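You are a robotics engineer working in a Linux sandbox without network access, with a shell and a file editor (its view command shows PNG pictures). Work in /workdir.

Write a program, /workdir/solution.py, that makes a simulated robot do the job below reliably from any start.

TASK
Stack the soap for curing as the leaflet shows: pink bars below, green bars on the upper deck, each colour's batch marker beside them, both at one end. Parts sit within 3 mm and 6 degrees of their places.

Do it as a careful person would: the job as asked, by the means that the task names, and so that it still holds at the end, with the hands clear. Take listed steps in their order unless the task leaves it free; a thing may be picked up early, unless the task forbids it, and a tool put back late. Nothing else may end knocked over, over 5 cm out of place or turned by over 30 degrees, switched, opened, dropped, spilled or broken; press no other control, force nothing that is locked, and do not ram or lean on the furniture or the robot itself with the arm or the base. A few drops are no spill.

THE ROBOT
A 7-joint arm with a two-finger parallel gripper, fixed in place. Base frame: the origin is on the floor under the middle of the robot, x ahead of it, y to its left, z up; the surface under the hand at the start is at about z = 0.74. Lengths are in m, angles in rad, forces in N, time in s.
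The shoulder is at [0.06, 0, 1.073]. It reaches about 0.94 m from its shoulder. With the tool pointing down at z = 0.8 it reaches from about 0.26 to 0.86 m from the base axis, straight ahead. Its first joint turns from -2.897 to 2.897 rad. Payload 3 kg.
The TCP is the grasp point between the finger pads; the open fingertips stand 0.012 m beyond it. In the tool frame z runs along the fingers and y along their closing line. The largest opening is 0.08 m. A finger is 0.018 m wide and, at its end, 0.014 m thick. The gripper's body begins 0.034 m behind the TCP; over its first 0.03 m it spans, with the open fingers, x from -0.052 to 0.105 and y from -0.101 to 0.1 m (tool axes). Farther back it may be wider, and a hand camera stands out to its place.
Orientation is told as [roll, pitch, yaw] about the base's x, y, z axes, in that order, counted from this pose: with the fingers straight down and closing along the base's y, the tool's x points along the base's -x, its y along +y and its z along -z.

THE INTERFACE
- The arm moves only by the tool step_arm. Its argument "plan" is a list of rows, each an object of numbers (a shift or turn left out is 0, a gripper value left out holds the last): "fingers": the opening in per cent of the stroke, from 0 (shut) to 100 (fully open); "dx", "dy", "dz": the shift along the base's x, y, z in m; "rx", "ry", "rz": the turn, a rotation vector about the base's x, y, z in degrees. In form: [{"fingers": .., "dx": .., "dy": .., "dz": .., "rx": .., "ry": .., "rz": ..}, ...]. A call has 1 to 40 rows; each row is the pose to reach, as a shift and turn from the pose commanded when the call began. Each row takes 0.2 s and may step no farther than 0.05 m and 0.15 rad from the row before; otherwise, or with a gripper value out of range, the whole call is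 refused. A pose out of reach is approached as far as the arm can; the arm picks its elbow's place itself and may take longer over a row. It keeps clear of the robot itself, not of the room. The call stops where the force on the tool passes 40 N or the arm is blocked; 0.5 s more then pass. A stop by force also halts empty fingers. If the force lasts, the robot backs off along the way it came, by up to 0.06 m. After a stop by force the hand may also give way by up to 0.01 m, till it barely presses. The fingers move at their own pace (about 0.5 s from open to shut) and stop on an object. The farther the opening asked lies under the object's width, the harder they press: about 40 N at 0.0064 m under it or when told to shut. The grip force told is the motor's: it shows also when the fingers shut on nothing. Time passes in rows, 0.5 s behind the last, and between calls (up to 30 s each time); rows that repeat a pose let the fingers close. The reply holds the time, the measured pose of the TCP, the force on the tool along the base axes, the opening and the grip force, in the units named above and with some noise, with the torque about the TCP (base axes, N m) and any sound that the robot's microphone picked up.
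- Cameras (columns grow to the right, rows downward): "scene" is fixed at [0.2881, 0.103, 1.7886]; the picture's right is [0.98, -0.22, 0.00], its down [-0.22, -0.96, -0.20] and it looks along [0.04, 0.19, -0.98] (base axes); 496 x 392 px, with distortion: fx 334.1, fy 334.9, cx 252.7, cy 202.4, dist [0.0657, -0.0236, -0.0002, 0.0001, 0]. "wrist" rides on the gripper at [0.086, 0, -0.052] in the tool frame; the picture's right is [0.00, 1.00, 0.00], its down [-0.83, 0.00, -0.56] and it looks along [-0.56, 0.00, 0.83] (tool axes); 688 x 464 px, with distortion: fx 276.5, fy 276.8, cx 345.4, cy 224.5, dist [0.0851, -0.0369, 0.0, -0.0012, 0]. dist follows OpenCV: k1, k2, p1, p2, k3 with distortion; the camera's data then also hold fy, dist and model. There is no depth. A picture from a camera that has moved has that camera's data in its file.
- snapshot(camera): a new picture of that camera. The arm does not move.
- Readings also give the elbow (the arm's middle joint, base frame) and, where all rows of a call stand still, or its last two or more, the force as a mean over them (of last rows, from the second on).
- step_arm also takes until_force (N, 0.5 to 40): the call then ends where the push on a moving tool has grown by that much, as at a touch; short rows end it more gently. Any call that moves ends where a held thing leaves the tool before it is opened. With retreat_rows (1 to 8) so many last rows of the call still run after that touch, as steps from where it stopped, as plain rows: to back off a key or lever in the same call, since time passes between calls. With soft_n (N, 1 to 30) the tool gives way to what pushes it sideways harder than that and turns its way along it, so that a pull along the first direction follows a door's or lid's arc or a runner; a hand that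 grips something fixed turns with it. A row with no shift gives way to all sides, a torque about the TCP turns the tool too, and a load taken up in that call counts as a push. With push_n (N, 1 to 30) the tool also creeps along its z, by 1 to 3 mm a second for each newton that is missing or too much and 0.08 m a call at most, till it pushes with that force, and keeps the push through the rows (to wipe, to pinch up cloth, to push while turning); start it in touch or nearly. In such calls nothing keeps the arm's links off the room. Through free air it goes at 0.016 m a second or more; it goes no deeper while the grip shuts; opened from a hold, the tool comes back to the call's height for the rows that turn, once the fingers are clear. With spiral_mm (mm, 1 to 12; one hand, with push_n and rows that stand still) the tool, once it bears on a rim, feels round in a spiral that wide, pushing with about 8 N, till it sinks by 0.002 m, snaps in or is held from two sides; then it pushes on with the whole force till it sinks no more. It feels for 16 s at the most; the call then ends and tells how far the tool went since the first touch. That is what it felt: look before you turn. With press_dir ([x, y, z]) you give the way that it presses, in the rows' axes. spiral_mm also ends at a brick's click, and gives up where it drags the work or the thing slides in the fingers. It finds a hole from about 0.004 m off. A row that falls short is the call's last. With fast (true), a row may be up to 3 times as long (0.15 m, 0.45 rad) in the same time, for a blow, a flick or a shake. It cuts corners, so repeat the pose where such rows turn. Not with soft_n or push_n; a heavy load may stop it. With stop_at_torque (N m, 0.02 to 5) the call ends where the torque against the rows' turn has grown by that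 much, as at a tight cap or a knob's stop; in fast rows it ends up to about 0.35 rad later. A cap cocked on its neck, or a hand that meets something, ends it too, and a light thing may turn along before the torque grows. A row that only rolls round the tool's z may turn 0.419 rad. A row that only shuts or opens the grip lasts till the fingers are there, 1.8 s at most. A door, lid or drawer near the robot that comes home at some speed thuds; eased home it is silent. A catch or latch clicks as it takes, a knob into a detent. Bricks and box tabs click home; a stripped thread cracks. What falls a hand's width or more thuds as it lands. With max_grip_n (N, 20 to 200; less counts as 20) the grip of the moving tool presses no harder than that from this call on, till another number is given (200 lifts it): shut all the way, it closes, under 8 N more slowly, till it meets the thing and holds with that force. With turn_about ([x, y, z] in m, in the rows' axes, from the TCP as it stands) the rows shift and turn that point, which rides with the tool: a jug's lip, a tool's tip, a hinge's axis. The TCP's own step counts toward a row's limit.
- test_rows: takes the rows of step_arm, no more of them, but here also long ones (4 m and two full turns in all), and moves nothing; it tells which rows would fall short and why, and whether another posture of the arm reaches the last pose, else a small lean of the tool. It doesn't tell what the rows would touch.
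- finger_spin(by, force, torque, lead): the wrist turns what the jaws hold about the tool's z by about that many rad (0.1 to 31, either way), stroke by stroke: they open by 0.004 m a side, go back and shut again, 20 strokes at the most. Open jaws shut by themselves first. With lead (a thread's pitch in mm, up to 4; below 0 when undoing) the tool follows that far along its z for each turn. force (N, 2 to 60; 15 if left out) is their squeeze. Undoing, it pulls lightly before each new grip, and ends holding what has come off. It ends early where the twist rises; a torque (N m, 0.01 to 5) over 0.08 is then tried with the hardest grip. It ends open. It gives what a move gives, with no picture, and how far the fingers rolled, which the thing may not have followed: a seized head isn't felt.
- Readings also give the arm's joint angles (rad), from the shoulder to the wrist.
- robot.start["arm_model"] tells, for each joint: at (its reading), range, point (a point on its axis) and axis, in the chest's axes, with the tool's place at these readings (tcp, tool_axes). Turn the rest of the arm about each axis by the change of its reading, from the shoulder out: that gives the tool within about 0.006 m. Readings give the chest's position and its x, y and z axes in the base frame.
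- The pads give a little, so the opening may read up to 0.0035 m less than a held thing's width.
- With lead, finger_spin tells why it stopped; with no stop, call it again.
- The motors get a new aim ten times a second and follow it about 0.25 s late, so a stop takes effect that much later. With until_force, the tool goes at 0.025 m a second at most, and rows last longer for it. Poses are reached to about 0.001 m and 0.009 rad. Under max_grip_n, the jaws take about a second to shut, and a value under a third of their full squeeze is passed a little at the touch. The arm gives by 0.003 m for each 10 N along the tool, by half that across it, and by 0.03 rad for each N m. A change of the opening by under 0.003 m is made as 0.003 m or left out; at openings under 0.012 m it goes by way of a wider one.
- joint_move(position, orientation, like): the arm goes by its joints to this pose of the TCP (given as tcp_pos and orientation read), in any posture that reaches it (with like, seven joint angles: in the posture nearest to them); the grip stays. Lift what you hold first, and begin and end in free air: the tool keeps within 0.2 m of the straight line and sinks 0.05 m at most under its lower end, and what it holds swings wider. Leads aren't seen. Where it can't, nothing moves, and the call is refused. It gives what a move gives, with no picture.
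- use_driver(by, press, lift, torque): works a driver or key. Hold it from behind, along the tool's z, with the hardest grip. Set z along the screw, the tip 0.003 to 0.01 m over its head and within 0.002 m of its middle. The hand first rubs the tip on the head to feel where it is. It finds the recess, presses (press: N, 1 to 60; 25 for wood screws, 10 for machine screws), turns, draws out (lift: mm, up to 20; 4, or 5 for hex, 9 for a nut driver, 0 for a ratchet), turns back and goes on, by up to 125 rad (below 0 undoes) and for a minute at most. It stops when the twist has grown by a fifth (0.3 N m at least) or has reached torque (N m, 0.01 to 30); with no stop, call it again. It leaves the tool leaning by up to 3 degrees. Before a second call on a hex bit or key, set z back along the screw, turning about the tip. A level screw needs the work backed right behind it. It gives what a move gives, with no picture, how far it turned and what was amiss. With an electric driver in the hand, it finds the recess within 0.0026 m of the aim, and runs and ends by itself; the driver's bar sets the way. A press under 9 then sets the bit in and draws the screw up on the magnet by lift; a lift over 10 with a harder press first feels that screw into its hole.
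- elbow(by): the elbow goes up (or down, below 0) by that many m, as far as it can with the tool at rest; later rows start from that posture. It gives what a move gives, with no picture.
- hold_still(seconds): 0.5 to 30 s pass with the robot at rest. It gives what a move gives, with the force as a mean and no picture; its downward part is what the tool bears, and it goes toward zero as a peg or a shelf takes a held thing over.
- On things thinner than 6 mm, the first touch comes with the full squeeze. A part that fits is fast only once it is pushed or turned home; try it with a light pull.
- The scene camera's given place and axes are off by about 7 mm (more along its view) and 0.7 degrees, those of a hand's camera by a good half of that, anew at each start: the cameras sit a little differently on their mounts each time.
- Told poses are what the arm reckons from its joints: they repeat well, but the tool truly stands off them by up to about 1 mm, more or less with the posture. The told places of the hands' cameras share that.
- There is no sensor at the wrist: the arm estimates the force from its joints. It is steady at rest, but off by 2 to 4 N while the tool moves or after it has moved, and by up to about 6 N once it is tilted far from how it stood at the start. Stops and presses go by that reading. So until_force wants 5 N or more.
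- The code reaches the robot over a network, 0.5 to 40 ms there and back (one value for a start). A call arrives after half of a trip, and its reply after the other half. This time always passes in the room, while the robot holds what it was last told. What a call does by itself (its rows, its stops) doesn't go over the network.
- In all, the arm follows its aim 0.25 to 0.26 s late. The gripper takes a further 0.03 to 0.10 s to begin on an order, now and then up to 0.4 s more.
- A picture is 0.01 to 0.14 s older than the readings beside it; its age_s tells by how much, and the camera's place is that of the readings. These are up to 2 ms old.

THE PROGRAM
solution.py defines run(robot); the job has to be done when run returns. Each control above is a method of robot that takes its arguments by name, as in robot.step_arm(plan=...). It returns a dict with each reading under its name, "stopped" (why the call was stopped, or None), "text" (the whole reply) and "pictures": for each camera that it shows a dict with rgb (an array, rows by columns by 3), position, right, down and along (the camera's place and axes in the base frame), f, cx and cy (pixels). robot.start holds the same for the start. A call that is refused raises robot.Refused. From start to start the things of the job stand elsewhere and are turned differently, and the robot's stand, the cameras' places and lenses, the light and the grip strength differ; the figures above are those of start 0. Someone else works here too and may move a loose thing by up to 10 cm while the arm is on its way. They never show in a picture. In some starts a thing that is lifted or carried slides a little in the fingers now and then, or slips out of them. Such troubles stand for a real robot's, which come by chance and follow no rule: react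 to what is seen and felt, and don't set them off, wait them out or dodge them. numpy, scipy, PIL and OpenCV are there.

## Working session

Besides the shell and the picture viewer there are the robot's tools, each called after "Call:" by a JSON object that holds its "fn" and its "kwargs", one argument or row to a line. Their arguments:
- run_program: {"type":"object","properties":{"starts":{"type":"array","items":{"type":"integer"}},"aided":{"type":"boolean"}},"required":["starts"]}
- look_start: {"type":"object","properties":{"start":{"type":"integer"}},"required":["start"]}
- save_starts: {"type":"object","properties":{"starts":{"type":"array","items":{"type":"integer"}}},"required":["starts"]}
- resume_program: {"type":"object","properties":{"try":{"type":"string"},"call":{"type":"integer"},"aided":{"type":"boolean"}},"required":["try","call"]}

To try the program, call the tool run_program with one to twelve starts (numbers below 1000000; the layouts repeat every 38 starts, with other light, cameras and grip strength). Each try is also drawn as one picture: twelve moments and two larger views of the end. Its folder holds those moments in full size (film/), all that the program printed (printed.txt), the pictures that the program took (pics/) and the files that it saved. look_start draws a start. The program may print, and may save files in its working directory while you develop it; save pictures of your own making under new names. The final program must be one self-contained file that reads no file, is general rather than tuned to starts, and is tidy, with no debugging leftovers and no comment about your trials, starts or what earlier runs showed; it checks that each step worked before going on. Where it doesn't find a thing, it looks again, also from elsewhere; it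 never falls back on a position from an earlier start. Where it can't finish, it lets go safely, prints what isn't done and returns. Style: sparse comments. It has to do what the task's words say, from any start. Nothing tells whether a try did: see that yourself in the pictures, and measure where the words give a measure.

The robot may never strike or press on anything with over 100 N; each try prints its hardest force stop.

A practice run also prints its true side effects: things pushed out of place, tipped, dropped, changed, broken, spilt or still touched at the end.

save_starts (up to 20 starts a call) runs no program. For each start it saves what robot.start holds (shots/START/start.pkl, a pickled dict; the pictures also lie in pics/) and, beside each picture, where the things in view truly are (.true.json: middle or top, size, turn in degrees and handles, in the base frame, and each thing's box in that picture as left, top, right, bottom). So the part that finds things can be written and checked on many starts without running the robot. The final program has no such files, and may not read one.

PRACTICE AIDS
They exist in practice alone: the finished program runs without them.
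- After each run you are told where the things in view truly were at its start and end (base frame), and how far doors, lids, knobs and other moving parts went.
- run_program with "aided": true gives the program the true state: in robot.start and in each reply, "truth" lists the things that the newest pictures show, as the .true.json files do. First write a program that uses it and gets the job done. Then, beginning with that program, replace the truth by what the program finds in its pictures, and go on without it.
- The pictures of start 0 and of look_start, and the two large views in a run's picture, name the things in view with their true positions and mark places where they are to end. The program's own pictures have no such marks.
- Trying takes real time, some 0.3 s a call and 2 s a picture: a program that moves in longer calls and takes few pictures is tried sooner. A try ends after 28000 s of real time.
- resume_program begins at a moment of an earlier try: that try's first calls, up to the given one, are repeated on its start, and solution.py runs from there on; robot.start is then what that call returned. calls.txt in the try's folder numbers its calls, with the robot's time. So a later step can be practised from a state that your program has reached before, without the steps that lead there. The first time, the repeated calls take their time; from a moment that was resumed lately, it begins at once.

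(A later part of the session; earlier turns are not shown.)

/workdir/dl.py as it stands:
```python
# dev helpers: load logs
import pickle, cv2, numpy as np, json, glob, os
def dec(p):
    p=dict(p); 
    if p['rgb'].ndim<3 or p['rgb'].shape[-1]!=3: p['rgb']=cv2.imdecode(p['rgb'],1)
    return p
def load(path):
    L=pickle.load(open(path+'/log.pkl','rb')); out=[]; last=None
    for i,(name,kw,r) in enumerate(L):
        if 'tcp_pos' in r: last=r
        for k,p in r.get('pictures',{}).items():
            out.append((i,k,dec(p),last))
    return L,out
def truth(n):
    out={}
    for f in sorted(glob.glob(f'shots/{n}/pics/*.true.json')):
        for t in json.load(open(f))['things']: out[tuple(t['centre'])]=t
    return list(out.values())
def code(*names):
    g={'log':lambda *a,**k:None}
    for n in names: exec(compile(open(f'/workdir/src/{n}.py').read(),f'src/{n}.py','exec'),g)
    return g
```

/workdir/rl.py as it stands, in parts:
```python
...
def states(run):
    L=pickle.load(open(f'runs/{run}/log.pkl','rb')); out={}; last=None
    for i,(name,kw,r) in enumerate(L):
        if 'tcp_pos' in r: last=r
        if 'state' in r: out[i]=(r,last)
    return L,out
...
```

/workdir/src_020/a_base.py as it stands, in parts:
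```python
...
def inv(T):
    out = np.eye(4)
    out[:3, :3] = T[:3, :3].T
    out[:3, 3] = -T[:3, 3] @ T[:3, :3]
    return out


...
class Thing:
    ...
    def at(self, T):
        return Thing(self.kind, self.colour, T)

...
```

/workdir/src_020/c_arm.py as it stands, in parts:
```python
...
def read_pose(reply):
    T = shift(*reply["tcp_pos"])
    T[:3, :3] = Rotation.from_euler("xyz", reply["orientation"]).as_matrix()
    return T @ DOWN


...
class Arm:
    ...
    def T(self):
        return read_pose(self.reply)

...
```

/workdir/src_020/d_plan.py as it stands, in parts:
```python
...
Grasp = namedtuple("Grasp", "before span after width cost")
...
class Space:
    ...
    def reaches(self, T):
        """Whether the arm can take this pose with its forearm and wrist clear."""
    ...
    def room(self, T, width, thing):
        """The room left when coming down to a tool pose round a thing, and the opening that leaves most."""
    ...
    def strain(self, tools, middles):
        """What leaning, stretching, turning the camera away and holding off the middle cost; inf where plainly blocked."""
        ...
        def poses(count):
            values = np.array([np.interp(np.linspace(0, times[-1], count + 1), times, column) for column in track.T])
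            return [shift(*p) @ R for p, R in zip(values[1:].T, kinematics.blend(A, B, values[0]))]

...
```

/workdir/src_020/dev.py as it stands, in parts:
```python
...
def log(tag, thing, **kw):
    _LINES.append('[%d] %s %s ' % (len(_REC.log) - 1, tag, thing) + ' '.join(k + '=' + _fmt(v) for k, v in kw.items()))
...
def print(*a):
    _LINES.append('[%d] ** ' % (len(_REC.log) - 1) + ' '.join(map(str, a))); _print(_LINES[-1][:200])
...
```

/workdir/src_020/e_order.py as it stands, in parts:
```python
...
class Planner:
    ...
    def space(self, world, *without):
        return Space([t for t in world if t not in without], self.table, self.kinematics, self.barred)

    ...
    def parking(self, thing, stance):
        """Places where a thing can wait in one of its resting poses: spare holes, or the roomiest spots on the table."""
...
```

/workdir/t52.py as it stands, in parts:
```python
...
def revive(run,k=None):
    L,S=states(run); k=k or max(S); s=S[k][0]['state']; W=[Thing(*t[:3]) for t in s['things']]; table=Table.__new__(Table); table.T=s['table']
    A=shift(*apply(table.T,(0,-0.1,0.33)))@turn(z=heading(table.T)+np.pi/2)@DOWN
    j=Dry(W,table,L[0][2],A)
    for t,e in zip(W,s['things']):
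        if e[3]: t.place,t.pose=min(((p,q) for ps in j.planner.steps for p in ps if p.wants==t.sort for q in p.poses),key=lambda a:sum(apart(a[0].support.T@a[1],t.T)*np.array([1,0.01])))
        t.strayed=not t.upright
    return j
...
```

```bash
cd /workdir; cat src/b_find.py src/b_fit.py
```

```text
# ---------------------------------------------------------------- finding the racks

def table_centre(views):
    for view in views:
        v, u = np.nonzero(cv2.erode((view.like["blue"] * view.free > 0.8).astype(np.uint8), np.ones((3, 3))))
        if len(u) > 500:
            points = view.on_level(np.c_[u, v], TABLE)
            points = points[norm(points[:, :2]) < 1.15]
            if len(points) > 500:
                return np.mean(np.percentile(points, [5, 95], axis=0), 0)
    return None


def best_matches(image, grid, template, half, yaws, count, apart):
    """Best places (score, x, y, yaw) of a pattern, given as a function of x and y, in a level map."""
    cell = grid[0, 1, 0] - grid[0, 0, 0]
    patch = level_grid((0, 0), half, 0, cell)
    scores = np.array([cv2.filter2D(image, -1, template(*apply(turn(z=-yaw), patch).transpose(2, 0, 1)[:2]).astype(np.float32),
                                    borderType=cv2.BORDER_CONSTANT) for yaw in yaws])
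    best, which, found = scores.max(0), scores.argmax(0), []
    for _ in range(count):
        i = np.unravel_index(best.argmax(), best.shape)
        found.append((best[i], *grid[i][:2], yaws[which[i]]))
        best[norm(grid - grid[i]) < apart] = -1
    return found


def rack_pattern(x, y):
    inside = (abs(x) < 0.172) & (abs(y) < 0.055)
    slot = abs(x[..., None] - SLOTS).min(-1) < 0.0135
    gaps = slot & ((abs(y) < 0.015) | (abs(abs(y) - 0.04) < 0.005))
    wood = inside & ~(slot & (abs(y) < 0.047) & (abs(abs(y) - 0.025) > 0.006))
    around = (abs(x) < 0.19) & (abs(y) < 0.073) & ((abs(x) > 0.177) | (abs(y) > 0.061))
    return wood / wood.sum() - 0.6 * gaps / gaps.sum() - 0.4 * around / around.sum()


def find_racks(view, centre, away):
    """The base and the deck on the table, with y pointing roughly along `away`, or None."""
    grid = level_grid(centre, 0.45, TABLE + 0.02, 0.003)
    uv = view.project(grid)
    lit = view.like["wood"] * ramp(view.rgb[..., 0].astype(np.float32), 35, 70)
    found = best_matches(sample(lit, uv), grid, rack_pattern, 0.205, np.arange(0, 180, 2) * DEG, 2, 0.105)
    if found[1][0] < 0.3:
        return None
    poses, blue = [], []
    for _, x, y, yaw in found:
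        T = shift(x, y, TABLE) @ turn(z=yaw)
        poses.append(T if T[:2, 1] @ away[:2] > 0 else T @ turn(z=np.pi))
        gaps = np.array([(s + a, b, 0.004) for s in SLOTS for a in (-0.008, 0, 0.008) for b in np.arange(-0.012, 0.013, 0.004)])
        blue.append(sample(view.like["blue"], view.project(apply(T, gaps))).mean())
    k = int(np.argmin(blue))
    return Thing("base", "wood", poses[k] @ shift(z=BASE_HEIGHT)), Thing("deck", "wood", poses[1 - k] @ shift(z=DECK_HEIGHT))


def find_hole(view, point, reach):
    """The pixel of a dark round hole near a point on a level face, or None."""
    sight = view.eye - point
    grid = level_grid(point, reach + 0.008, point[2], 0.0004)
    uv = view.project(grid)
    if sight[2] < 0.45 * norm(sight) or sample(view.free, uv)[::8, ::8].mean() < 0.9:
        return None
    red = sample(view.rgb, uv, cv2.INTER_CUBIC)[..., 0]
    closed = cv2.morphologyEx(red, cv2.MORPH_CLOSE, cv2.getStructuringElement(cv2.MORPH_ELLIPSE, (37, 37)))
    _, _, stats, centres = cv2.connectedComponentsWithStats((red < 0.57 * closed - 2).astype(np.uint8))
    for (left, top, w, h, area), middle in zip(stats[1:], centres[1:]):
        offset = (middle - len(grid) // 2) * 0.0004
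        whole = min(left, top) > 0 and max(left + w, top + h) < len(grid)
        if whole and 380 < area < 800 and abs(w - h) < 5 and 0.7 < area / (w * h) < 0.88 and norm(offset) < reach:
            return view.project(point + np.append(offset, 0))
    return None


def calibrate(views, racks):
    """Fits the hand camera's mounting error and the racks' poses to their holes. Returns the error as a pose."""
    starts = [r.T for r in racks]

    def use(x):
        for view in views:
            view.T = view.told @ step(x[:6])
        for r, T, d in zip(racks, starts, x[6:].reshape(-1, 3)):
            r.T = T @ shift(d[0], d[1]) @ turn(z=d[2])
        return np.vstack([apply(r.T, HOLES) for r in racks])

    def errors(x):
        holes = use(x)
        return np.concatenate([view.project(holes[k]) - uv for view, k, uv in seen] + [x[:3] / 0.01, x[3:6] / 0.02])

    x = np.zeros(6 + 3 * len(racks))
    for reach in (0.016, 0.007, 0.004):
        holes = use(x)
        seen = [(view, k, uv) for view in views for k, hole in enumerate(holes)
                for uv in [find_hole(view, hole, reach)] if uv is not None]
        if len(seen) < 16:
            return None
        x = least_squares(errors, x, loss="cauchy" if reach < 0.01 else "soft_l1", f_scale=0.5, x_scale=0.001).x
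    return step(x[:6]) if np.median(abs(errors(x))) < 0.5 else None


# ---------------------------------------------------------------- fitting shapes to pictures

def seen_edges(view, thing, others):
    """A thing's visible edge points: places, pixels, inward normals there, how squarely each shows, silhouette flags."""
    points, along, inward, rim = thing.shape.outline(apply(inv(thing.T), view.eye))
    keep = view.sees(apply(thing.T, points), [thing, *others])
    points, along, inward, rim = points[keep], along[keep], inward[keep], rim[keep]
    uv, ahead, inside = (view.project(apply(thing.T, points + d)) for d in (0, 1e-4 * along, 1e-3 * inward))
    length = norm(ahead - uv) + 1e-9
    normal = (ahead - uv)[:, ::-1] * (1, -1) / length[:, None]
    normal *= np.where(((inside - uv) * normal).sum(1) < 0, -1, 1)[:, None]
    return points, uv, normal, length * norm(apply(thing.T, points) - view.eye) / (1e-4 * view.f[0]), rim


def edge_matches(view, thing, others, reach):
    """Pairs a thing's visible edge points with colour edges: points, normals, matched pixels, weights, silhouette flags."""
    points, uv, normal, square, rim = seen_edges(view, thing, others)
    if len(points) < 6:
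        return None
    if not len(thing.shape.holes):
        rim = rim & np.isinf(thing.entry(view.eye, view.rays(uv - 1.5 * normal)))
    pixels = np.maximum(1.2, reach * view.f[0] / norm(apply(thing.T, points) - view.eye))[:, None]
    s = np.arange(-np.ceil(pixels.max()) - 2.5, np.ceil(pixels.max()) + 2.6, 0.5)
    line = uv[:, None] + s[:, None] * normal[:, None]
    colour, like, free = sample(view.smooth, line, cv2.INTER_CUBIC), view.likeness(thing, line), sample(view.frame, line)
    change = norm(colour[:, 2:] - colour[:, :-2])
    here, before, after = change[:, 3:-3], change[:, 2:-4], change[:, 4:-2]
    inner, outer, s = like[:, 8:], like[:, :-8], s[4:-4]
    fits = np.where(rim[:, None], (0.1 + inner) * (1 - 0.6 * outer), 0.4 * np.minimum(inner, outer))
    strength = np.minimum(here / (colour[:, 4:-4].mean(-1) + 25), 0.45) * fits * (here >= before) * (here > after)
    strength *= (abs(s) <= pixels + 0.3) * (free[:, 4:-4] > 0.99)
    rows = np.arange(len(uv))
    best = rows, (strength * np.exp(-0.7 * (s / pixels) ** 2)).argmax(1)
    offset = s[best[1]] + 0.25 * np.clip((after[best] - before[best]) / (2 * here[best] - before[best] - after[best] + 1e-6), -1, 1)
    weight = ramp(strength[best], 0.01, 0.12) * ramp(square, 0.2, 0.5)
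    return points, normal, uv + offset[:, None] * normal, weight, rim & (square > 0.4)


def fit(thing, views, others, freedom, reaches=(0.004, 0.002, 0.001), frame=None):
    """Moves a thing onto its edges in the pictures and returns the share of its outline that meets an edge.

    `freedom` tells how far it may plausibly shift and turn along the axes of `frame` (default: level, at its middle).
    """
    frame = shift(*thing.centre) if frame is None else frame
    local, freedom = inv(frame) @ thing.T, np.array(freedom, float)
    axes = np.diag(freedom)[freedom > 0]
    x = np.zeros(len(axes))

    def errors(x):
        T = frame @ step(x @ axes) @ local
        return np.concatenate([((view.project(apply(T, m[0])) - m[2]) * m[1]).sum(1) for view, m in matches])

    for reach in reaches:
        matches = [(view, m) for view in views for m in [edge_matches(view, thing, others, reach)] if m]
        if not matches:
            return 0.0
        weight, rim = (np.concatenate([m[k] for _, m in matches]) for k in (3, 4))
        pixel = np.concatenate([np.full(len(m[0]), norm(thing.centre - view.eye) / view.f[0]) for view, m in matches])
        now = errors(x)
        J = np.array([(errors(x + d) - now) / 1e-3 for d in 1e-3 * np.eye(len(x))]).reshape(len(x), len(now)).T
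        start, left = x, now
        for width in (0.6, 0.4, 0.25, 0.25):
            w = 0.25 * weight / (1 + (left / np.maximum(0.5, width * reach / pixel)) ** 2) ** 2
            x = start - np.linalg.solve(J.T @ (w[:, None] * J) + np.eye(len(x)), J.T @ (w * now) + start)
            left = now + J @ (x - start)
        thing.T = frame @ step(x @ axes) @ local
    met = ramp(weight, 0, 0.5) * (abs(left) < np.maximum(0.9, 0.0006 / pixel))
    return met @ rim / (rim.sum() + 5)


def refit(thing, views, others, freedom, offsets, frame=None):
    """Like `fit`, but from several offsets along the axes of `frame`, keeping the best."""
    frame = shift(*thing.centre) if frame is None else frame
    tries = [thing.at(frame @ step(d) @ inv(frame) @ thing.T) for d in offsets]
    supports = [fit(t, views, others, freedom, frame=frame) for t in tries]
    k = int(np.argmax(supports))
    thing.T = tries[k].T
    return supports[k]


def evidence(thing, view):
    """How many pixels of a held thing's outline speak for its pose, by edge and by colour, and how many there are."""
    points, uv, normal, square, rim = seen_edges(view, thing, [])
    if len(points) < 6:
        return 0.0, 1.0
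    line = uv[:, None] + np.arange(-5, 6)[:, None] * normal[:, None]
    rim = rim & np.isinf(thing.entry(view.eye, view.rays(line[:, 3])))
    on_body = np.isfinite(thing.shape.solids[0].entry(apply(inv(thing.T), view.eye), view.rays(line[:, 7]) @ thing.T[:3, :3]))
    colour = sample(view.smooth, line, cv2.INTER_CUBIC)
    change = norm(colour[:, 2:] - colour[:, :-2]) / (colour[:, 1:-1].mean(-1) + 25)
    edge = ramp(change[:, 3:6].max(1) - 0.5 * np.minimum(change[:, 1], change[:, 7]), 0.03, 0.15)
    inner, outer = view.likeness(thing, line[:, 8:]).mean(1), sample(view.like[thing.colour], line[:, :3]).mean(1)
    votes = np.where(rim, edge - 0.5 + on_body * (inner - 0.5) - 0.5 * outer, 0.4 * (edge - 0.3))
    length = thing.shape.spacing * square * view.f[0] / norm(apply(thing.T, points) - view.eye)
    return votes @ length, rim @ length + 1


SURE_IN_HAND = {"bar": 0.65, "marker": 0.45, "post": 0.45, "deck": 0.25}


def find_slide(thing, view):
    """The pose to which a thing has slid and turned from where it was gripped, and whether the picture bears that out."""
    down = -view.tool[2, :3]
    frame = view.tool @ turn(y=np.arctan2(down[0], down[2]))
    pads = apply(view.tool, box_points([(both(0.009), (y, y), (-0.007, 0.012)) for y in both(view.opening / 2)], 0.003))
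    dangling = thing.kind == "post" and view.opening < 0.013
    twist = 0.05 if thing.kind == "marker" else 0.003
    loose = np.array([0.003, 0.0007, 0.01, 0.05 if dangling else 0.005, 0.06, twist])
    stiff = loose * (0.1, 1, 1, 1, 0.1, 1)

    def attempt(offset, freedom=loose):
        trial = thing.at(frame @ step(offset) @ inv(frame) @ thing.T)
        fit(trial, [view], [], freedom, frame=frame)
        change = inv(frame) @ trial.T @ inv(thing.T) @ frame
        d = np.r_[change[:3, 3], rotvec(change)]
        votes, length = evidence(trial, view)
        oddness = 3000 * abs(d[0] - d[2] * d[4] / 2) + 20 * ramp(abs(d[4]), 0, 2 * DEG) + 40 * abs(d[4])
        oddness *= 3 if thing.kind == "post" and not dangling else 1
        oddness += 8 * (d[2] > 0.0022) + 3000 * max(0, -d[2] - 0.002)
        oddness += 1e5 * max(0, abs(trial.distance(pads).min() + 0.001) - 0.0015)
        return votes - oddness, votes / length, d

    slides, rng = np.arange(0, 0.046, 0.003), np.random.default_rng(0)
    tries = [attempt((0, 0, z, 0, 0, 0), stiff) for z in slides]
    first = tries[0]
    tries += [attempt((z * a / 2, 0, z, 0, a, 0)) for z in slides[::2] for a in np.array(either(*range(3, 50, 7))) * DEG]
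    for scale in (1, 1, 0.5, 0.25):
        tries.sort(key=lambda t: -t[0])
        if tries[0][1] > SURE_IN_HAND[thing.kind] + 0.15 and not dangling:
            break
        tries += [attempt(t[2] + scale * rng.normal(0, (0.012, 0, 0.012, 0.07 * dangling, 0.2, 0))) for t in tries[:6] for _ in range(20)]
    score, support, d = max(tries, key=lambda t: t[0])
    if abs(d[0]) < 0.004 and abs(d[4]) < 3.5 * DEG and not dangling:
        # Changes too small to tell are left out.
        d = attempt(d * (0, 0, 1, 0, 0, 1), stiff)[2]
        d *= abs(d) > (np.inf, np.inf, 0.0022, np.inf, np.inf, DEG)
    log("load", thing, first=first[1], sup=support, gain=score - first[0], d=1000 * d[:3], r=d[3:] / DEG, n=len(tries))
    return frame @ step(d) @ inv(frame) @ thing.T, support > SURE_IN_HAND[thing.kind]


def ridge_evidence(bar, views, others):
    """Positive if the outline of a bar's top shows the ridges, negative if it is straight."""
    ys, zs, evidence = np.arange(-0.0395, 0.04, 0.001), np.arange(0.062, 0.0711, 0.00025), 0.0
    for view, x in itertools.product(views, (-0.013, 0.013)):
        sheet = apply(bar.T, [[(x, y, z) for y in ys] for z in zs])
        uv = view.project(sheet)
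        free = view.sees(sheet[-1], others) & np.isinf(bar.entry(view.eye, sheet[-1] - view.eye)) & (sheet[-1, :, 2] > TABLE + 0.005)
        if free.mean() > 0.8:
            colours = sample(view.smooth, uv, cv2.INTER_CUBIC)
            heights = zs[2:-2][norm(colours[4:] - colours[:-4]).argmax(0)].reshape(4, 20)
            left, crest, right = (np.median(heights[:, k:k + 4], 1) for k in (0, 8, 16))
            rise = crest - (left + right) / 2
            bumps = (abs(left - right) < 0.0008) * (abs(rise - 0.0012) < 0.0018) * (2 * ramp(rise, 0.0002, 0.0009) - 1)
            across, along = uv[-1, 40] - uv[0, 40], uv[0, 41] - uv[0, 39]
            evidence += ramp(abs(np.linalg.det([across, along])) / norm(along), 3.5, 6) * bumps.mean()
    return evidence


def right_way_up(bar, views, others):
    """A bar's pose, turned over if its ridges are on the other side."""
    other = bar.at(bar.T @ shift(z=0.066) @ turn(y=np.pi))
    fit(other, views, others, ON_TABLE, (0.002, 0.001))
    log("ridges", bar, a=ridge_evidence(bar, views, others), b=ridge_evidence(other, views, others))
    return max(bar, other, key=lambda t: ridge_evidence(t, views, others) + 0.3 * t.upright).T


def filling(thing, views, others):
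    """How much of a thing shows its colour where it should, and how much of it is in view (1 for a whole view)."""
    points = apply(thing.T, thing.shape.body)
    values = [view.likeness(thing, view.project(points[view.sees(points, others, thing.entry(view.eye, points - view.eye))]))
              for view in views]
    values = np.concatenate(values)
    return values.sum() / max(len(values), 1), len(values) / len(points)


ON_TABLE = (0.01, 0.01, 0, 0, 0, 0.2)
LOOSE = (0.01, 0.01, 0.01, 0.2, 0.2, 0.2)
NUDGES = 0.003 * np.array([(x, y, 0, 0, 0, 0) for x, y in ((0, 0), (1, 0), (-1, 0), (0, 1), (0, -1))])
```

```bash
cd /workdir; cat src/b_detect.py; cat sim.py; cat mkres.py; cat rec.py
```

```text
# ---------------------------------------------------------------- finding the other things

# Resting poses on the table, the handiest first, each with the height at which it is looked for.
RESTS = {
    "bar": [(shift(), 0.0655), (shift(0, 0.033, 0.044) @ turn(x=90 * DEG), 0.088), (shift(-0.033, 0, 0.013) @ turn(y=90 * DEG), 0.026)],
    "marker": [(shift(), 0.051), (shift(-0.025, 0, 0.0105) @ turn(y=95 * DEG), 0.0125)],
    "post": [(shift(z=0.003), 0.095), (shift(-0.06, 0, 0.009) @ turn(y=90 * DEG), 0.010)],
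    "holder": [(shift(), HOLDER_HEIGHT)],
    "base": [(shift(z=BASE_HEIGHT), BASE_HEIGHT)],
    "deck": [(shift(z=DECK_HEIGHT), DECK_HEIGHT)],
}


def level_map(views, probe, grid, known):
    """How well the views agree that each point of a level grid has the probe's colour, known things left aside."""
    total, count = np.zeros(grid.shape[:2]), np.zeros(grid.shape[:2])
    for view in views:
        free = view.free.copy()
        for thing in known:
            for solid in thing.shape.solids:
                corners = apply(thing.T, solid.corners)
                if corners[:, 2].max() > grid[0, 0, 2] - 0.004:
                    view.paint(free, np.c_[corners[:, :2], np.maximum(corners[:, 2], grid[0, 0, 2])], 0)
        uv = view.project(grid)
        sight = view.eye - grid
        weight = sample(free, uv) * ramp(sight[..., 2] / norm(sight), 0.25, 0.5)
        total += weight * view.likeness(probe, uv)
        count += weight
    return total / (count + 0.05)


def candidates(views, kind, colour, rest, table, known, count):
    T, level = rest
    probe = Thing(kind, colour, T)
    grid = level_grid(table.T[:2, 3], 0.5, TABLE + level, 0.002)
    image = ramp(level_map(views, probe, grid, known), 0.3, 0.9).astype(np.float32)

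    def pattern(x, y):
        gap = probe.distance(np.c_[x.ravel(), y.ravel(), np.full(x.size, level - 0.003)]).reshape(x.shape)
        inside = gap < 0
        distance = cv2.distanceTransform((~inside).astype(np.uint8), cv2.DIST_L2, 3) * 0.002
        ring = (distance > 0.003) & (distance < 0.011)
        return inside / inside.sum() - 0.8 * ring / ring.sum()

    upright = T[2, 2] > 0.9
    yaws = np.arange(0, 1 if kind == "post" and upright else 360 if kind == "marker" and not upright else 180, 5) * DEG
    reach = 0.025 if kind == "post" and upright else probe.shape.radius + 0.012
    return [(score, probe.at(shift(x, y, TABLE) @ turn(z=yaw) @ T))
            for score, x, y, yaw in best_matches(image * table.holds(grid, -0.04), grid, pattern, reach, yaws, count, 0.02)
            if score > 0.25 and table.holds((x, y, TABLE), -0.01)]


def find_leaflet(views, base):
    def pattern(x, y):
        sheet = (abs(x) < 0.208) & (abs(y - 0.012) < 0.008)
        before = (abs(x) < 0.208) & (abs(y + 0.010) < 0.006)
        beside = (abs(abs(x) - 0.228) < 0.010) & (abs(y - 0.012) < 0.012)
        return sheet / sheet.sum() - 0.5 * before / before.sum() - 0.5 * beside / beside.sum()

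    leaflet = Thing("leaflet", "white", np.eye(4))
    grid = level_grid(apply(base.T, (0, 0.12, 0)), 0.36, TABLE, 0.003)
    image = level_map(views, leaflet, grid, []).astype(np.float32)
    (score, x, y, yaw), = best_matches(image, grid, pattern, 0.25, heading(base.T) + np.arange(-40, 41) * DEG, 1, 0)
    leaflet.T = shift(x, y, TABLE) @ turn(z=yaw)
    return leaflet if score > 0.45 else None


class Table:
    """The blue top, with y pointing the leaflet's way."""

    half = np.array([0.394, 0.309])

    def __init__(self, views, leaflet):
        def pattern(x, y):
            edge = np.maximum(abs(x) - self.half[0], abs(y) - self.half[1])
            return -np.sign(edge) * (abs(edge) < 0.02)

        grid = level_grid(leaflet.T[:2, 3], 0.65, TABLE, 0.005)
        image = level_map(views, Thing("holder", "blue", np.eye(4)), grid, []).astype(np.float32)
        (_, x, y, yaw), = best_matches(image, grid, pattern, 0.48, heading(leaflet.T) + np.arange(-12, 13) * DEG, 1, 0)
        self.T = shift(x, y, TABLE) @ turn(z=yaw)

    def margin(self, points):
        return (self.half - abs(apply(inv(self.T), points)[..., :2])).min(-1)

    def holds(self, points, margin=0.0):
        return self.margin(points) > margin


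def unexplained(view, probe, known):
    """+1 where the probe's colour shows and no known thing accounts for it, -1 where the probe can't be, else 0."""
    alike, tall = 1 - view.free, np.zeros_like(view.free)
    for thing in known:
        for solid in thing.shape.solids:
            corners = apply(thing.T, solid.swollen)
            if thing.colour in (probe.colour, "white") or (thing.colour, probe.colour) == ("brown", "wood"):
                view.paint(alike, corners, 1)
            elif corners[:, 2].max() > TABLE + 0.04:
                view.paint(tall, corners, 1)
    own = ramp(view.like[probe.colour], 0.3, 0.8) * (1 - alike)
    if len(probe.shape.holes):
        own = cv2.morphologyEx(own, cv2.MORPH_CLOSE, cv2.getStructuringElement(cv2.MORPH_ELLIPSE, (41, 41)))
    other = ramp(view.likeness(probe, np.indices(own.shape)[::-1].transpose(1, 2, 0)), 0.5, 0.1) * (1 - alike) * (1 - tall)
    return (own - other * (1 - own)).astype(np.float32)


def fit_block(half, point, eyes, rays, depths, weights):
    """The pose near a point of a block that meets as many rays of positive weight, and as few others, as can be."""
    rng, count = np.random.default_rng(0), 900
    R, t = Rotation.random(count, rng).as_matrix(), point + rng.normal(0, 0.3 * norm(half), (count, 3))
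    for scale in 0.72 ** np.arange(12):
        t[:, 2] = np.maximum(t[:, 2], TABLE + abs(R[:, 2]) @ half)
        start = ((eyes @ R) - (t[:, None] @ R)).astype(np.float32)
        rate = 1 / ((rays @ R).astype(np.float32) + 1e-9)
        middle, span = -start * rate, half.astype(np.float32) * abs(rate)
        first = (middle - span).max(-1)
        score = (first < np.minimum((middle + span).min(-1), depths)) @ weights
        best = np.argsort(-score)[:int(6 + 50 * scale)]
        parents = np.resize(best, count if scale > 0.3 else count // 2)
        noise = scale * rng.normal(0, 1, (len(parents), 6)) * (np.arange(len(parents)) >= len(best))[:, None]
        R, t = R[parents] @ Rotation.from_rotvec(0.3 * noise[:, 3:]).as_matrix(), t[parents] + 0.008 * noise[:, :3]
    T = shift(*t[0])
    T[:3, :3] = R[0]
    return T


def tumbled(views, probe, known, table):
    """Possible poses of a thing that lies askew or on top of others."""
    maps = [unexplained(view, probe, known) for view in views]
    grid = np.vstack([level_grid(table.T[:2, 3], 0.5, TABLE + z, 0.007) for z in np.arange(0.008, 0.22, 0.01)])
    votes = sum(sample(cv2.blur(image, (5, 5)), view.project(grid)) for view, image in zip(views, maps)) * table.holds(grid, -0.02)
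    box = np.c_[probe.shape.low, probe.shape.high] if len(probe.shape.holes) else probe.shape.boxes[0]
    half = (box[:, 1] - box[:, 0]) / 2
    for _ in range(4):
        point = grid[np.unravel_index(votes.argmax(), votes.shape)]
        near = norm(grid - point) < norm(half)
        if votes.max() < 1.2:
            break
        point = np.average(grid[near], 0, ramp(votes[near], 0.6 * votes.max(), votes.max()))
        votes[near] = 0
        eyes, rays, weights = [], [], []
        for view, image in zip(views, maps):
            disc = level_grid((0, 0), 1, 0, 0.1).reshape(-1, 3)
            uv = view.project(point + (1.2 * norm(half) + 0.015) * disc[norm(disc) < 1] @ view.T[:3, :3].T)
            weight = sample(image, uv)
            if (weight > 0.5).sum() > 2:
                rays.append(view.rays(uv[weight != 0]))
                weights.append(weight[weight != 0])
                eyes.append(np.tile(view.eye, (len(rays[-1]), 1)))
        if len(rays) < 2:
            continue
        depths = np.concatenate([np.min([t.entry(eye[0], r) for t in known], 0) for eye, r in zip(eyes, rays)])
        T = fit_block(half, point, np.vstack(eyes), np.vstack(rays), depths + 0.002, np.concatenate(weights))
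        for flip in (np.eye(4), turn(x=np.pi)):
            thing = probe.at(T @ flip @ shift(*-box.mean(1)))
            fit(thing, views, known, LOOSE, (0.008, 0.004))
            along = np.eye(6)[half.argmax()] * (0.003 + 0.03 * half.max())
            refit(thing, views, known, LOOSE, [k * along for k in (0, -1, 1)], thing.T @ shift(*thing.shape.centre))
            if thing.kind == "post":
                thing.T = thing.T @ turn(z=np.arctan2(thing.T[2, 1], thing.T[2, 0]) + np.pi)
            yield thing


def can_rest(thing, known):
    """Whether a thing touches another or stands firmly on the table."""
    cloud = thing.cloud
    feet = cloud[cloud[:, 2] < TABLE + 0.004, :2].astype(np.float32)
    return (any(t.distance(cloud).min() < 0.004 for t in known)
            or len(feet) > 2 and cv2.pointPolygonTest(cv2.convexHull(feet), tuple(thing.centre[:2]), True) > -0.003)


def sure(thing, support):
    return support > (0.67 if len(thing.shape.holes) else 0.5)


def search(views, wanted, known, table, attempts=range(4)):
    """Looks for things, given as (kind, colour), besides the known ones. Returns each found with whether it was plain to see.

    The attempts go from standing things (0) to lying ones (1) and to any pose (from 2 on).
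    """
    wanted, found = list(wanted), {}
    for attempt in attempts:
        taken = known + list(found)
        offers = sorted((offer for kind, colour in set(wanted) for rest in RESTS[kind][:3 if attempt else 1]
                         for offer in candidates(views, kind, colour, rest, table, taken, wanted.count((kind, colour)) + 2)),
                        key=lambda offer: -offer[0])
        likely, rated = [], []
        for score, thing in offers:
            if score > 0.5 and not any(thing.overlaps(t) for t in taken + likely):
                likely.append(thing)
        if attempt > 1:
            offers += [(0, thing) for sort in set(wanted) for thing in tumbled(views, Thing(*sort, None), taken, table)
                       if can_rest(thing, taken + [t for t in likely if not t.overlaps(thing)])]
        for score, thing in offers:
            if not any(thing.overlaps(t) for t in taken):
                others = taken + [t for t in likely if t is not thing and not t.overlaps(thing)]
                support = fit(thing, views, others, ON_TABLE)
                if attempt and score and support > 0.25:
                    support = refit(thing, views, others, ON_TABLE, 2 * NUDGES)
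                fill, seen = filling(thing, views, others)
                if attempt:
                    log("offer", thing, at=1000 * thing.centre, z=thing.T[2, :3], score=score, sup=support, fill=fill, seen=seen)
                passable = attempt > 1 and support > (0.3 if thing.kind == "bar" else 0.4)
                if (sure(thing, support) or passable) and fill > 0.45 and seen > 0.6:
                    rated.append((support * fill + 0.04 * bool(score), thing))
        for _, thing in sorted(rated, key=lambda r: -r[0]):
            if thing.sort in wanted and not any(thing.overlaps(t) for t in known + list(found)):
                wanted.remove(thing.sort)
                found[thing] = attempt == 0
        if not wanted:
            break
    return found


def stray_area(view, things, spot, reach=0.2):
    """How much pink or green that belongs to no known thing shows round a spot."""
    area = 0.0
    for colour in ("pink", "green"):
        known = 1 - view.free
        for thing in things:
            if thing.colour in (colour, "white"):
                for solid in thing.shape.solids:
                    view.paint(known, apply(thing.T, solid.swollen), 1)
        v, u = np.nonzero(cv2.erode(((view.like[colour] > 0.7) & (known == 0) & (view.smooth.max(-1) > 50)).astype(np.uint8), np.ones((5, 5))))
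        if len(u):
            points = view.on_level(np.c_[u, v], max(spot[2], TABLE + 0.03))
            area += ((norm(points - view.eye) / view.f[0]) ** 2)[norm(points - spot) < reach].sum()
    return area
# dry run: real planner, routes and arm code on a perfect arm, no pictures
import sys,time
from dl import *
G=code('a_base','b_find','b_fit','b_detect','c_arm','d_plan','e_order','f_job'); globals().update(G)
WS=pickle.load(open('worlds.pkl','rb'))
def get(n):
    st,W,tb,A=WS[n]; table=Table.__new__(Table); table.T=tb.copy()
    return [Thing(k,c,T.copy()) for k,c,T in W],table,st,A
class Fake:
    class Refused(Exception): pass
    def __init__(s,st,A): s.start=st; s.T=A; s.width=0.08; s.rows=0
    def reply(s): return dict(tcp_pos=s.T[:3,3].tolist(),orientation=Rotation.from_matrix((s.T@inv(DOWN))[:3,:3]).as_euler('xyz').tolist(),width=s.width,stopped=None,text='',force=[0,0,0])
    def step_arm(s,plan,**k):
        P=T0=s.T
        for r in plan:
            T=shift(*(T0[:3,3]+[r['dx'],r['dy'],r['dz']]))@turn(*(np.array([r['rx'],r['ry'],r['rz']])*DEG))@shift(*-T0[:3,3])@T0
            d,a=apart(P,T); assert d<=0.05 and a<=0.15,(d,a); P=T; s.rows+=1
            if 'fingers' in r: s.width=r['fingers']*0.0008 or s.job.expect
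        s.T=P; return s.reply()
class Dry(Job):
    def __init__(s,W,table,st,A):
        s.robot=Fake(st,A); s.robot.job=s; s.arm=Arm(s.robot); s.arm.reply=s.robot.reply(); s.arm.aim=A; s.kinematics=s.arm.kinematics
        s.mount=shift(0.086,0,-0.052); s.mount[:3,:3]=np.array([[0,1,0],[-.829,0,-.559],[-.559,0,.829]]).T
        s.things=W; s.planner=Planner(W,table,s.kinematics); s.held=s.grasp=s.in_hand=None; s.arm.lift_elbow=lambda:None
        s.moves,s.alarms,s.redone=0,Counter(),Counter(); s.out=[]; s.t=time.time()
    def look(s):
        if s.held: s.held.T=s.arm.T@s.in_hand
    watch_load=look
    def first_survey(s): pass
    def take_stock(s,views): return True
    def check(s,*a): pass
    def find_anew(s,*a): pass
    def locate(s,*a): pass
    def inspect(s,thing):
        if not thing.done: thing.place=None
    def lower(s,move,offset):
        s.arm.move(move.goal@inv(s.in_hand)); return 0
    def push(s,m):
        s.expect=0; dt=time.time()-s.t; s.t=time.time(); s.out.append(f'PUSH{1000*norm(m.way):.0f}({dt:.0f}s)'); s.travel(backed(m.thing.T@m.tool,0.06),0); s.arm.move(m.goal@m.tool); m.thing.T=m.goal; s.moves+=1; s.rise(0.06)
    def pick(s,m):
        s.expect=m.grasp.width; t=m.thing; ln=lambda T:round(np.degrees(np.arccos(min(1,-T[2,2])))); l=(ln(t.T@m.grasp.before),ln(m.goal@m.grasp.after)); dt=time.time()-s.t; s.t=time.time()
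        s.out.append((t.colour[0] if t.kind in('bar','marker') else '')+t.kind[0].upper()+(f'{m.cost:.0f}' if m.cost>3.5 else '')+(f'/{l[0]},{l[1]}' if sum(l)>22 else '')+('' if m.place.wants else '>'+getattr(m.place.support,'kind','table'))+(f'({dt:.0f}s)' if dt>8 else ''))
        Job.pick(s,m)
_low=Space.low_route; LOW=[]
def low(s,A,B,o,load):
    t=time.time(); r=_low(s,A,B,o,load); LOW.append((r,time.time()-t,s,A,B,load)); return r
Space.low_route=low
def dry(W,table,st,A,quiet=False):
    LOW.clear(); j=Dry(W,table,st,A); G['print']=lambda *a:j.out.append('!'+a[0][:22]); t0=time.time()
    try: j.work(); ok=True
    except (Failure,Setback) as e: j.out.append('FAIL '+str(e)); ok=False
    out=[o for o in j.out if o not in('pB','gB','P','D','pM','gM')]
    return ok,f'{j.moves} moves {time.time()-t0:.0f}s {j.robot.rows} rows low {sum(bool(l[0]) for l in LOW)}/{len(LOW)} {np.mean([l[1] for l in LOW]):.1f}s n={np.mean([len(l[0]) for l in LOW if l[0]]):.0f} '+' '.join(out),j
if __name__=='__main__':
    for n in map(int,sys.argv[1:]): print(n,dry(*get(n))[1],flush=True)
# solution.py that goes on from the state at a snapshot of an earlier try: python mkres.py RUN CALL [survey]
import sys,pickle,base64,zlib,subprocess,numpy as np
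run,call=sys.argv[1],int(sys.argv[2]); L=pickle.load(open(f'runs/{run}/log.pkl','rb'))
k=max(i for i,e in enumerate(L[:call+1]) if 'state' in e[2]); s=L[k][2]['state']
st={a:b for a,b in L[0][2].items() if a!='text'}; st['pictures']={'wrist':dict(st['pictures']['wrist'])}; st['pictures']['wrist']['rgb']=None
def plain(o):
    if isinstance(o,np.ndarray): return o.tolist()
    if isinstance(o,np.generic): return o.item()
    if isinstance(o,dict): return {a:plain(b) for a,b in o.items()}
    if isinstance(o,(list,tuple)): return [plain(b) for b in o]
    return o
subprocess.run(['sh','build.sh'])
open('solution.py','a').write(f'''
_S,_ST={plain(s)!r},{plain(st)!r}
_run2=run
def run(robot):
    class P:
        Refused=robot.Refused; start=_ST
        def __getattr__(s,n): return getattr(robot,n)
    _ST['pictures']['wrist']['rgb']=np.zeros((464,688,3),np.uint8)
    _run2(P())
def _first(self):
    self.arm.reply=self.robot.hold_still(seconds=0.5); self.arm.aim=self.arm.T
    self.cast,self.fix=np.float32(_S['cast']),np.array(_S['fix']); self.things+=[Thing(k,c,np.array(T)) for k,c,T,_ in _S['things']]
    table=Table.__new__(Table); table.T=np.array(_S['table']); self.planner=Planner(self.things,table,self.kinematics)
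    for t,e in zip(self.things,_S['things']):
        if e[3]: t.place,t.pose=min(((p,q) for ps in self.planner.steps for p in ps if p.wants==t.sort for q in p.poses),key=lambda a:sum(apart(a[0].support.T@a[1],t.T)*np.array([1,0.01])))
    self.begun=True
    if _S['held'] is not None: del self.things[_S['held']]
    {'self.recover(False)' if len(sys.argv)>3 else 'pass'}
    for t in self.things: t.strayed=not t.upright
Job.first_survey=_first
''')
print('state from call',k)
# can the planner recover from the sampled drops?
from carries import *
import multiprocessing as mp
D=pickle.load(open('drops.pkl','rb'))
class Enough(Exception): pass
def trial(key,full=False):
    n,state,h=D[key]
    if min(s[2][2,3] for s in state)<0.5: return key,None,'floor'
    j=rebuild(n,state); th=j.things[h]; th.strayed=True; t0=time.time(); G['print']=lambda *a:j.out.append('!'+a[0][:30]); nm=j.next_move
    def nxt():
        if j.moves>14: raise Failure("LOOP")
        if not full and not j.held and all(t.T[2,2]>0.99 for t in j.things) and (th.done or j.moves>11): raise Enough
        return nm()
    j.next_move=nxt; T=th.T; tb=inv(j.planner.table.T)
    desc=f'L{n} {th.colour[0]} at {np.round(1000*apply(tb,th.centre)).astype(int)} z={np.round(T[2,:3],1)}'
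    try: j.work(); ok=True
    except Enough: ok=True
    except (Failure,Setback) as e: j.out.append('FAIL '+str(e)[:60].replace('there is no room or reach for moving the ','')); ok=False
    return key,ok,f'{desc} {j.moves}mv {time.time()-t0:.0f}s '+' '.join(j.out[-9:])
if __name__=='__main__':
    keys=[]
    for a in sys.argv[1:]:
        k,r=a.split(':'); keys+=[(k,i) for p in r.split(',') for i in (range(*map(int,p.split('-'))) if '-' in p else [int(p)])]
    res=[]
    with mp.Pool(2) as P, open('rec.txt','w') as f:
        for key,ok,txt in P.imap_unordered(trial,keys):
            res.append((key,ok)); f.write(f'{key[0]} {key[1]} {ok} {txt}\n'); f.flush()
    print({k:Counter(ok for key,ok in res if key[0]==k) for k in dict(keys)})
```

```bash
cd /workdir; cat > t60.py <<'E'
import sys,pickle,numpy as np,glob
for r in sorted(glob.glob('runs/0[12]*')):
    try: L=pickle.load(open(r+'/log.pkl','rb'))
    except Exception: continue
    if r[5:8]<'017': continue
    q=np.array([e[2]['joint angles'] for e in L if 'joint angles' in e[2]])
    print(r[5:],len(L),'q3',q[:,2].min().round(1),q[:,2].max().round(1),'q1',q[:,0].min().round(1),q[:,0].max().round(1),'q2',q[:,1].min().round(1),q[:,1].max().round(1),'q5',q[:,4].min().round(1),q[:,4].max().round(1),'elbow calls',sum(e[0]=='elbow' for e in L))
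E
python t60.py; python - <<'E'
import pickle,numpy as np
L=pickle.load(open('/workdir/runs/020_start86/log.pkl','rb'))
print(L[0][2]['arm_model']['range'])
last=None
for i,e in enumerate(L):
    r=e[2]
    if 'joint angles' in r:
        q=np.array(r['joint angles'])
        if last is None or abs(q[2]-last)>0.35:
            print(i,e[0],len(e[1].get('plan',[])),np.round(q,2),np.round(r['tcp_pos'],2),np.round(r['elbow'],2),r['stopped']); last=q[2]
E
```

```text
017_start82 481 q3 -0.7 0.8 q1 -0.2 1.8 q2 -0.4 1.2 q5 -0.5 1.5 elbow calls 4
018_start82 73 q3 -0.6 0.3 q1 0.5 1.4 q2 -0.4 0.8 q5 -0.1 0.4 elbow calls 0
019_start82 67 q3 -0.5 0.3 q1 0.3 1.5 q2 -0.4 0.8 q5 -0.2 0.5 elbow calls 0
020_start114 330 q3 -0.8 0.6 q1 0.2 2.0 q2 -0.4 1.3 q5 -1.0 0.8 elbow calls 3
020_start117 453 q3 -0.9 0.8 q1 -0.4 2.1 q2 -0.5 1.3 q5 -0.6 1.4 elbow calls 9
020_start119 285 q3 -0.4 0.7 q1 0.1 1.5 q2 -0.5 1.0 q5 -1.0 0.3 elbow calls 0
020_start123 373 q3 -0.3 1.0 q1 -0.0 1.7 q2 -0.7 1.4 q5 -1.0 1.9 elbow calls 6
020_start124 337 q3 -0.7 0.5 q1 -0.7 0.5 q2 -0.3 1.4 q5 -0.4 0.4 elbow calls 0
020_start130 372 q3 -2.7 0.3 q1 -0.7 2.1 q2 -1.1 1.6 q5 -1.1 2.7 elbow calls 0
020_start82 317 q3 -0.6 0.4 q1 -0.0 1.6 q2 -0.5 1.3 q5 -1.1 0.4 elbow calls 3
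020_start86 416 q3 -0.6 2.3 q1 -2.9 0.4 q2 -1.4 1.4 q5 -1.0 1.5 elbow calls 7
[[-2.86234, 2.86234], [-1.72788, 1.72788], [-2.86234, 2.86234], [0.10472, 3.03687], [-2.86234, 2.86234], [-0.57596, 3.12414], [-3.64774, 2.07694]]
0 start 0 [ 0.13 -0.18 -0.26  2.5  -0.06  0.82 -0.08] [ 0.51 -0.06  0.99] [ 0.08 -0.02  1.4 ] None
27 step_arm 20 [-0.26  0.55  0.13  2.08 -0.24  0.16  0.15] [ 0.7  -0.07  0.84] [ 0.29 -0.05  1.3 ] None
196 step_arm 20 [ 0.26  0.61 -0.64  1.69 -0.1   0.84  1.44] [ 0.71 -0.25  0.96] [0.3  0.01 1.29] None
205 step_arm 15 [-0.35  0.55 -0.02  1.57  0.02  1.02 -0.21] [ 0.71 -0.25  0.96] [ 0.28 -0.08  1.3 ] None
262 step_arm 14 [-1.2   0.58  0.34  2.44 -0.95 -0.55  0.02] [ 0.52 -0.28  0.85] [ 0.17 -0.21  1.29] None
279 step_arm 20 [-1.36  0.08  0.92  2.6  -0.48 -0.11  0.29] [ 0.57 -0.17  0.96] [ 0.14 -0.06  1.38] None
283 step_arm 4 [-0.88  0.45  0.49  2.27 -0.34 -0.27 -0.06] [ 0.68 -0.2   0.94] [ 0.22 -0.13  1.33] None
288 step_arm 15 [-1.6  -0.46  2.06  2.44  0.75  0.61 -0.24] [0.5  0.18 0.85] [0.14 0.17 1.34] None
310 step_arm 8 [-1.48 -0.46  1.54  2.16  0.5   1.27 -0.12] [0.54 0.09 1.01] [0.13 0.15 1.36] None
312 step_arm 5 [-1.83 -0.71  1.94  1.68  0.78  1.44  0.36] [0.63 0.25 1.01] [0.19 0.2  1.29] None
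321 step_arm 16 [-2.86 -1.22  1.58  1.37  1.24  1.62 -1.16] [ 0.66 -0.38  1.03] [0.37 0.   1.18] None
```

```bash
cd /workdir; sed -n '/^\[2[6-9][0-9]\]/,$p' runs/020_start86/log.txt | grep -v "stock\|offer" | cut -c1-190 | tail -60; cat runs/*/log.txt | grep "STOP" | sed 's/^\[[0-9]*\] //' | sed 's/[0-9.]\+/N/g' | cut -c1-170 | sort | uniq -c
```

```text
[260] travel green bar rows=34 top=928.76
[264] load green bar first=0.73 sup=0.75 gain=4.54 d=(-0.0 0.0 0.0) r=(-0.0 -0.0 -0.0) n=608
[266] down green bar off=(-3.1 0.2 -4.0) r=(0.0 0.1 0.1) touched=True short=1.22 f=(-1.7 2.4 -0.2)
[269] put green bar sup=0.82 d=(-0.2 0.0 0.5) r=(0.0 -0.3 0.0)
[269] MOVE green bar cost=6.60 to=('bar', 'green')
[270] travel None rows=21 top=873.00
[274] locate green bar kept=0.40 best=0.52 moved=1.3mm/0.1°
[276] grip green bar width=25.80 off=(0.3 0.2 -0.7) r=(0.3 0.0 -0.1) lean=45.00 at=(0.0 -35.0 58.5)
[278] travel green bar rows=28 top=971.20
[282] load green bar first=0.99 sup=0.99 gain=0.00 d=(-0.0 0.0 0.0) r=(0.0 -0.0 -0.0) n=128
[282] locate deck kept=0.65 best=0.65 moved=0.4mm/0.0°
[284] down green bar off=(-8.9 0.4 -8.9) r=(0.1 0.0 0.1) touched=True short=0.30 f=(-2.9 2.3 0.5)
[287] put green bar sup=0.84 d=(-0.0 2.1 0.0) r=(0.0 0.0 -0.6)
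[287] MOVE green bar cost=0.01 to=('bar', 'green')
[287] travel None rows=15 top=981.45
[289] locate green bar kept=0.68 best=0.88 moved=1.3mm/0.7°
[291] grip green bar width=25.80 off=(-0.8 0.2 -0.9) r=(0.3 0.1 -0.1) lean=0.00 at=(0.0 0.0 45.5)
[292] travel green bar rows=24 top=957.60
[295] load green bar first=1.05 sup=1.14 gain=42.55 d=(-0.0 0.0 0.0) r=(0.0 -0.0 0.0) n=128
[295] locate deck kept=0.54 best=0.65 moved=0.5mm/0.1°
[297] down green bar off=(0.3 -0.3 -12.9) r=(-0.1 -0.1 0.2) touched=True short=0.10 f=(-2.3 1.0 2.8)
[300] put green bar sup=0.91 d=(-0.1 -0.3 0.0) r=(0.0 0.0 -0.1)
[300] MOVE green bar cost=0.04 to=('bar', 'green')
[300] travel None rows=17 top=992.60
[302] locate green bar kept=0.74 best=0.86 moved=0.6mm/0.2°
[304] grip green bar width=25.80 off=(0.4 -0.0 -0.3) r=(-0.1 0.1 0.0) lean=0.00 at=(0.0 0.0 45.5)
[305] travel green bar rows=25 top=958.20
[308] load green bar first=-0.21 sup=0.57 gain=456.61 d=(24.3 -1.2 30.9) r=(0.0 79.3 -0.1) n=608
[308] locate deck kept=0.16 best=0.22 moved=2.9mm/0.4°
[308] ** Setback: the deck isn't where it was.
[321] ** Setback: the arm stopped: out of reach.
[322] travel green bar rows=26 top=1034.90
[325] load green bar first=-0.10 sup=0.47 gain=310.34 d=(18.7 0.2 28.8) r=(-0.0 64.6 0.0) n=608
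[327] down green bar off=(14.9 -0.5 -31.5) r=(0.0 -0.0 0.1) touched=True short=-2.59 f=(-0.3 1.7 1.1)
[337] ridges green bar a=-0.33 b=-1.04
[337] examined green bar n=4 at=(505.8 20.9 784.0) z=(0.0 1.0 0.0)
[350] ** Setback: the arm stopped: out of reach.
[363] ** Setback: the arm stopped: out of reach.
[376] ** Setback: the arm stopped: out of reach.
[389] ** Setback: the arm stopped: out of reach.
[402] ** Setback: the arm stopped: out of reach.
[415] ** Setback: the arm stopped: out of reach.
[415] ** Not finished: too many setbacks.
      5 ** STOP stopped in row N: the arm was blocked (forearm on something outside); the commanded pose is now the measured one
      2 ** STOP stopped in row N: the force on the tool passed its limit at N N (the readings are from after the stop); the commanded pose is now the measured one
     28 ** STOP stopped in row N: the held thing left the tool; the commanded pose is now the measured one
```

```bash
cd /workdir; sed -n '/^\[29[0-9]\]/,$p' runs/020_start130/log.txt | grep -v "stock\|offer" | cut -c1-170 | tail -42; cat t52.py
```

```text
from sim import *
from rl import states
def revive(run,k=None):
    L,S=states(run); k=k or max(S); s=S[k][0]['state']; W=[Thing(*t[:3]) for t in s['things']]; table=Table.__new__(Table); table.T=s['table']
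    A=shift(*apply(table.T,(0,-0.1,0.33)))@turn(z=heading(table.T)+np.pi/2)@DOWN
    j=Dry(W,table,L[0][2],A)
    for t,e in zip(W,s['things']):
        if e[3]: t.place,t.pose=min(((p,q) for ps in j.planner.steps for p in ps if p.wants==t.sort for q in p.poses),key=lambda a:sum(apart(a[0].support.T@a[1],t.T)*np.array([1,0.01])))
        t.strayed=not t.upright
    return j
if __name__=='__main__':
  for run in sys.argv[1:]:
    j=revive(run); G['print']=lambda *a:j.out.append('!'+a[0][:30]); t0=time.time()
    try: j.work()
    except Failure as e: j.out.append('FAIL '+str(e))
    print(run,time.time()-t0,' '.join(j.out))
```

```bash
cd /workdir; tail -70 runs/020_start130/log.txt | grep -v "stock\|offer" | cut -c1-170 | tail -30; cat rl.py | head -40
```

```text
[315] examined pink marker n=4 at=(473.9 -215.2 755.4) z=(0.9 -0.5 -0.0)
[315] travel None rows=29 top=893.51
[320] pushed pink marker stopped=False way=(-19.5 7.7 0.0) at=(454.4 -207.4 755.4) lean=0.00
[333] examined pink marker n=4 at=(468.5 -213.6 747.7) z=(-1.0 0.0 -0.1)
[333] MOVE green bar cost=1.11 to=table
[333] travel None rows=15 top=893.45
[335] locate green bar kept=0.66 best=0.83 moved=0.8mm/0.1°
[337] grip green bar width=25.90 off=(0.1 0.2 0.3) r=(0.1 0.2 0.2) lean=0.00 at=(0.0 0.0 45.5)
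[338] travel green bar rows=12 top=817.80
[340] load green bar first=0.88 sup=0.93 gain=16.47 d=(-0.0 0.0 0.0) r=(-0.0 -0.0 0.0) n=128
[342] down green bar off=(-0.5 -0.3 -5.0) r=(0.1 0.0 0.3) touched=True short=-0.20 f=(0.3 1.1 0.5)
[345] put green bar sup=0.68 d=(0.8 -1.9 0.0) r=(0.0 0.0 -0.1)
[345] travel None rows=13 top=860.62
[349] pushed pink marker stopped=False way=(3.4 -41.9 0.0) at=(472.0 -255.7 747.7) lean=0.00
[361] examined pink marker n=4 at=(471.6 -251.3 748.3) z=(-1.0 0.0 -0.1)
[361] MOVE pink marker cost=5.98 to=table
[361] travel None rows=5 top=885.63
[363] locate pink marker kept=0.65 best=0.69 moved=0.4mm/0.5°
[365] grip pink marker width=42.90 off=(0.5 -0.7 0.3) r=(-0.1 -0.1 0.1) lean=0.00 at=(-9.0 0.0 34.0)
[366] travel pink marker rows=18 top=854.65
[368] load pink marker first=0.96 sup=0.96 gain=0.00 d=(-0.0 0.0 -0.0) r=(-0.0 0.0 -0.0) n=128
[368] ** Setback: the pink marker has turned in the fingers.
[371] ** Not finished: there is no room for putting down the pink marker.
# replay helpers
import sys,time
from dl import *
globals().update(code('a_base','b_find','b_fit','b_detect','c_arm'))
def states(run):
    L=pickle.load(open(f'runs/{run}/log.pkl','rb')); out={}; last=None
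    for i,(name,kw,r) in enumerate(L):
        if 'tcp_pos' in r: last=r
        if 'state' in r: out[i]=(r,last)
    return L,out
def unpack(e):
    r,last=e; s=r['state']; W=[Thing(*t[:3]) for t in s['things']]
    v=View(dec(r['pictures']['wrist']),s['cast'],s['fix'],read_pose(last),last['width'])
    return v,W,(W[s['held']] if s['held'] is not None else None)
def draw(view,things,col=(0,255,255),k=1,only=None):
    im=cv2.resize(view.rgb[...,::-1],None,fx=k,fy=k,interpolation=cv2.INTER_CUBIC)
    for t in only or things:
        p=t.shape.outline(apply(inv(t.T),view.eye))[0]; w=apply(t.T,p); w=w[view.sees(w,things)]
        for u,v in (view.project(w)+0.5)*k-0.5: im[int(np.clip(round(v),0,im.shape[0]-1)),int(np.clip(round(u),0,im.shape[1]-1))]=col
    return im[::-1,::-1].copy()
if __name__=='__main__':
    from mo import mosaic
    L,S=states(sys.argv[1]); ims=[]
    for i in map(int,sys.argv[2].split(',')):
        v,W,h=unpack(S[i]); im=draw(v,W); cv2.putText(im,str(i),(5,25),0,0.8,(0,255,255),2); ims.append(im)
    mosaic(ims,int(sys.argv[3]) if len(sys.argv)>3 else 2)
```

```bash
cd /workdir; export OMP_NUM_THREADS=1 OPENBLAS_NUM_THREADS=1; cat > t61.py <<'E'
from t52 import *
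L,S=states('020_start130')
j=revive('020_start130',368); r,last=S[368]; s=r['state']; th=j.things[s['held']]; tool=read_pose(last)
ih=inv(tool)@th.T; print(np.round(th.T,3)); print(np.round(tool,3))
g=Grasp(inv(ih),0.044,inv(ih),0.044,0)
sp=j.planner.space(j.things,th)
for stance in (0,1):
    pl=j.planner.parking(th,stance); print(stance,len(pl))
    for p in pl[:3]:
        for pose in p.poses[:16]:
            G_=p.support.T@pose; T=G_@g.after
            c=sp.strain(T[None],G_[None,:3,3])[0]
            if np.isfinite(c): print(round(c,2),sp.room(T,0.044,th.at(G_)),sp.reaches(T),round(T[2,3],4))
E
python t61.py | head -40
```

```text
[[ 0.002  1.     0.001  0.64 ]
 [ 0.089  0.001 -0.996 -0.36 ]
 [-0.996  0.002 -0.089  0.783]
 [ 0.     0.     0.     1.   ]]
[[ 0.001 -1.     0.002  0.64 ]
 [-1.    -0.001  0.002 -0.394]
 [-0.002 -0.002 -1.     0.79 ]
 [ 0.     0.     0.     1.   ]]
0 14
1 9
0.87 (np.float64(0.002338943196888092), None) True 0.7568
1.05 (np.float64(0.0), None) False 0.7568
0.73 (np.float64(0.000853793370803841), None) True 0.7568
```

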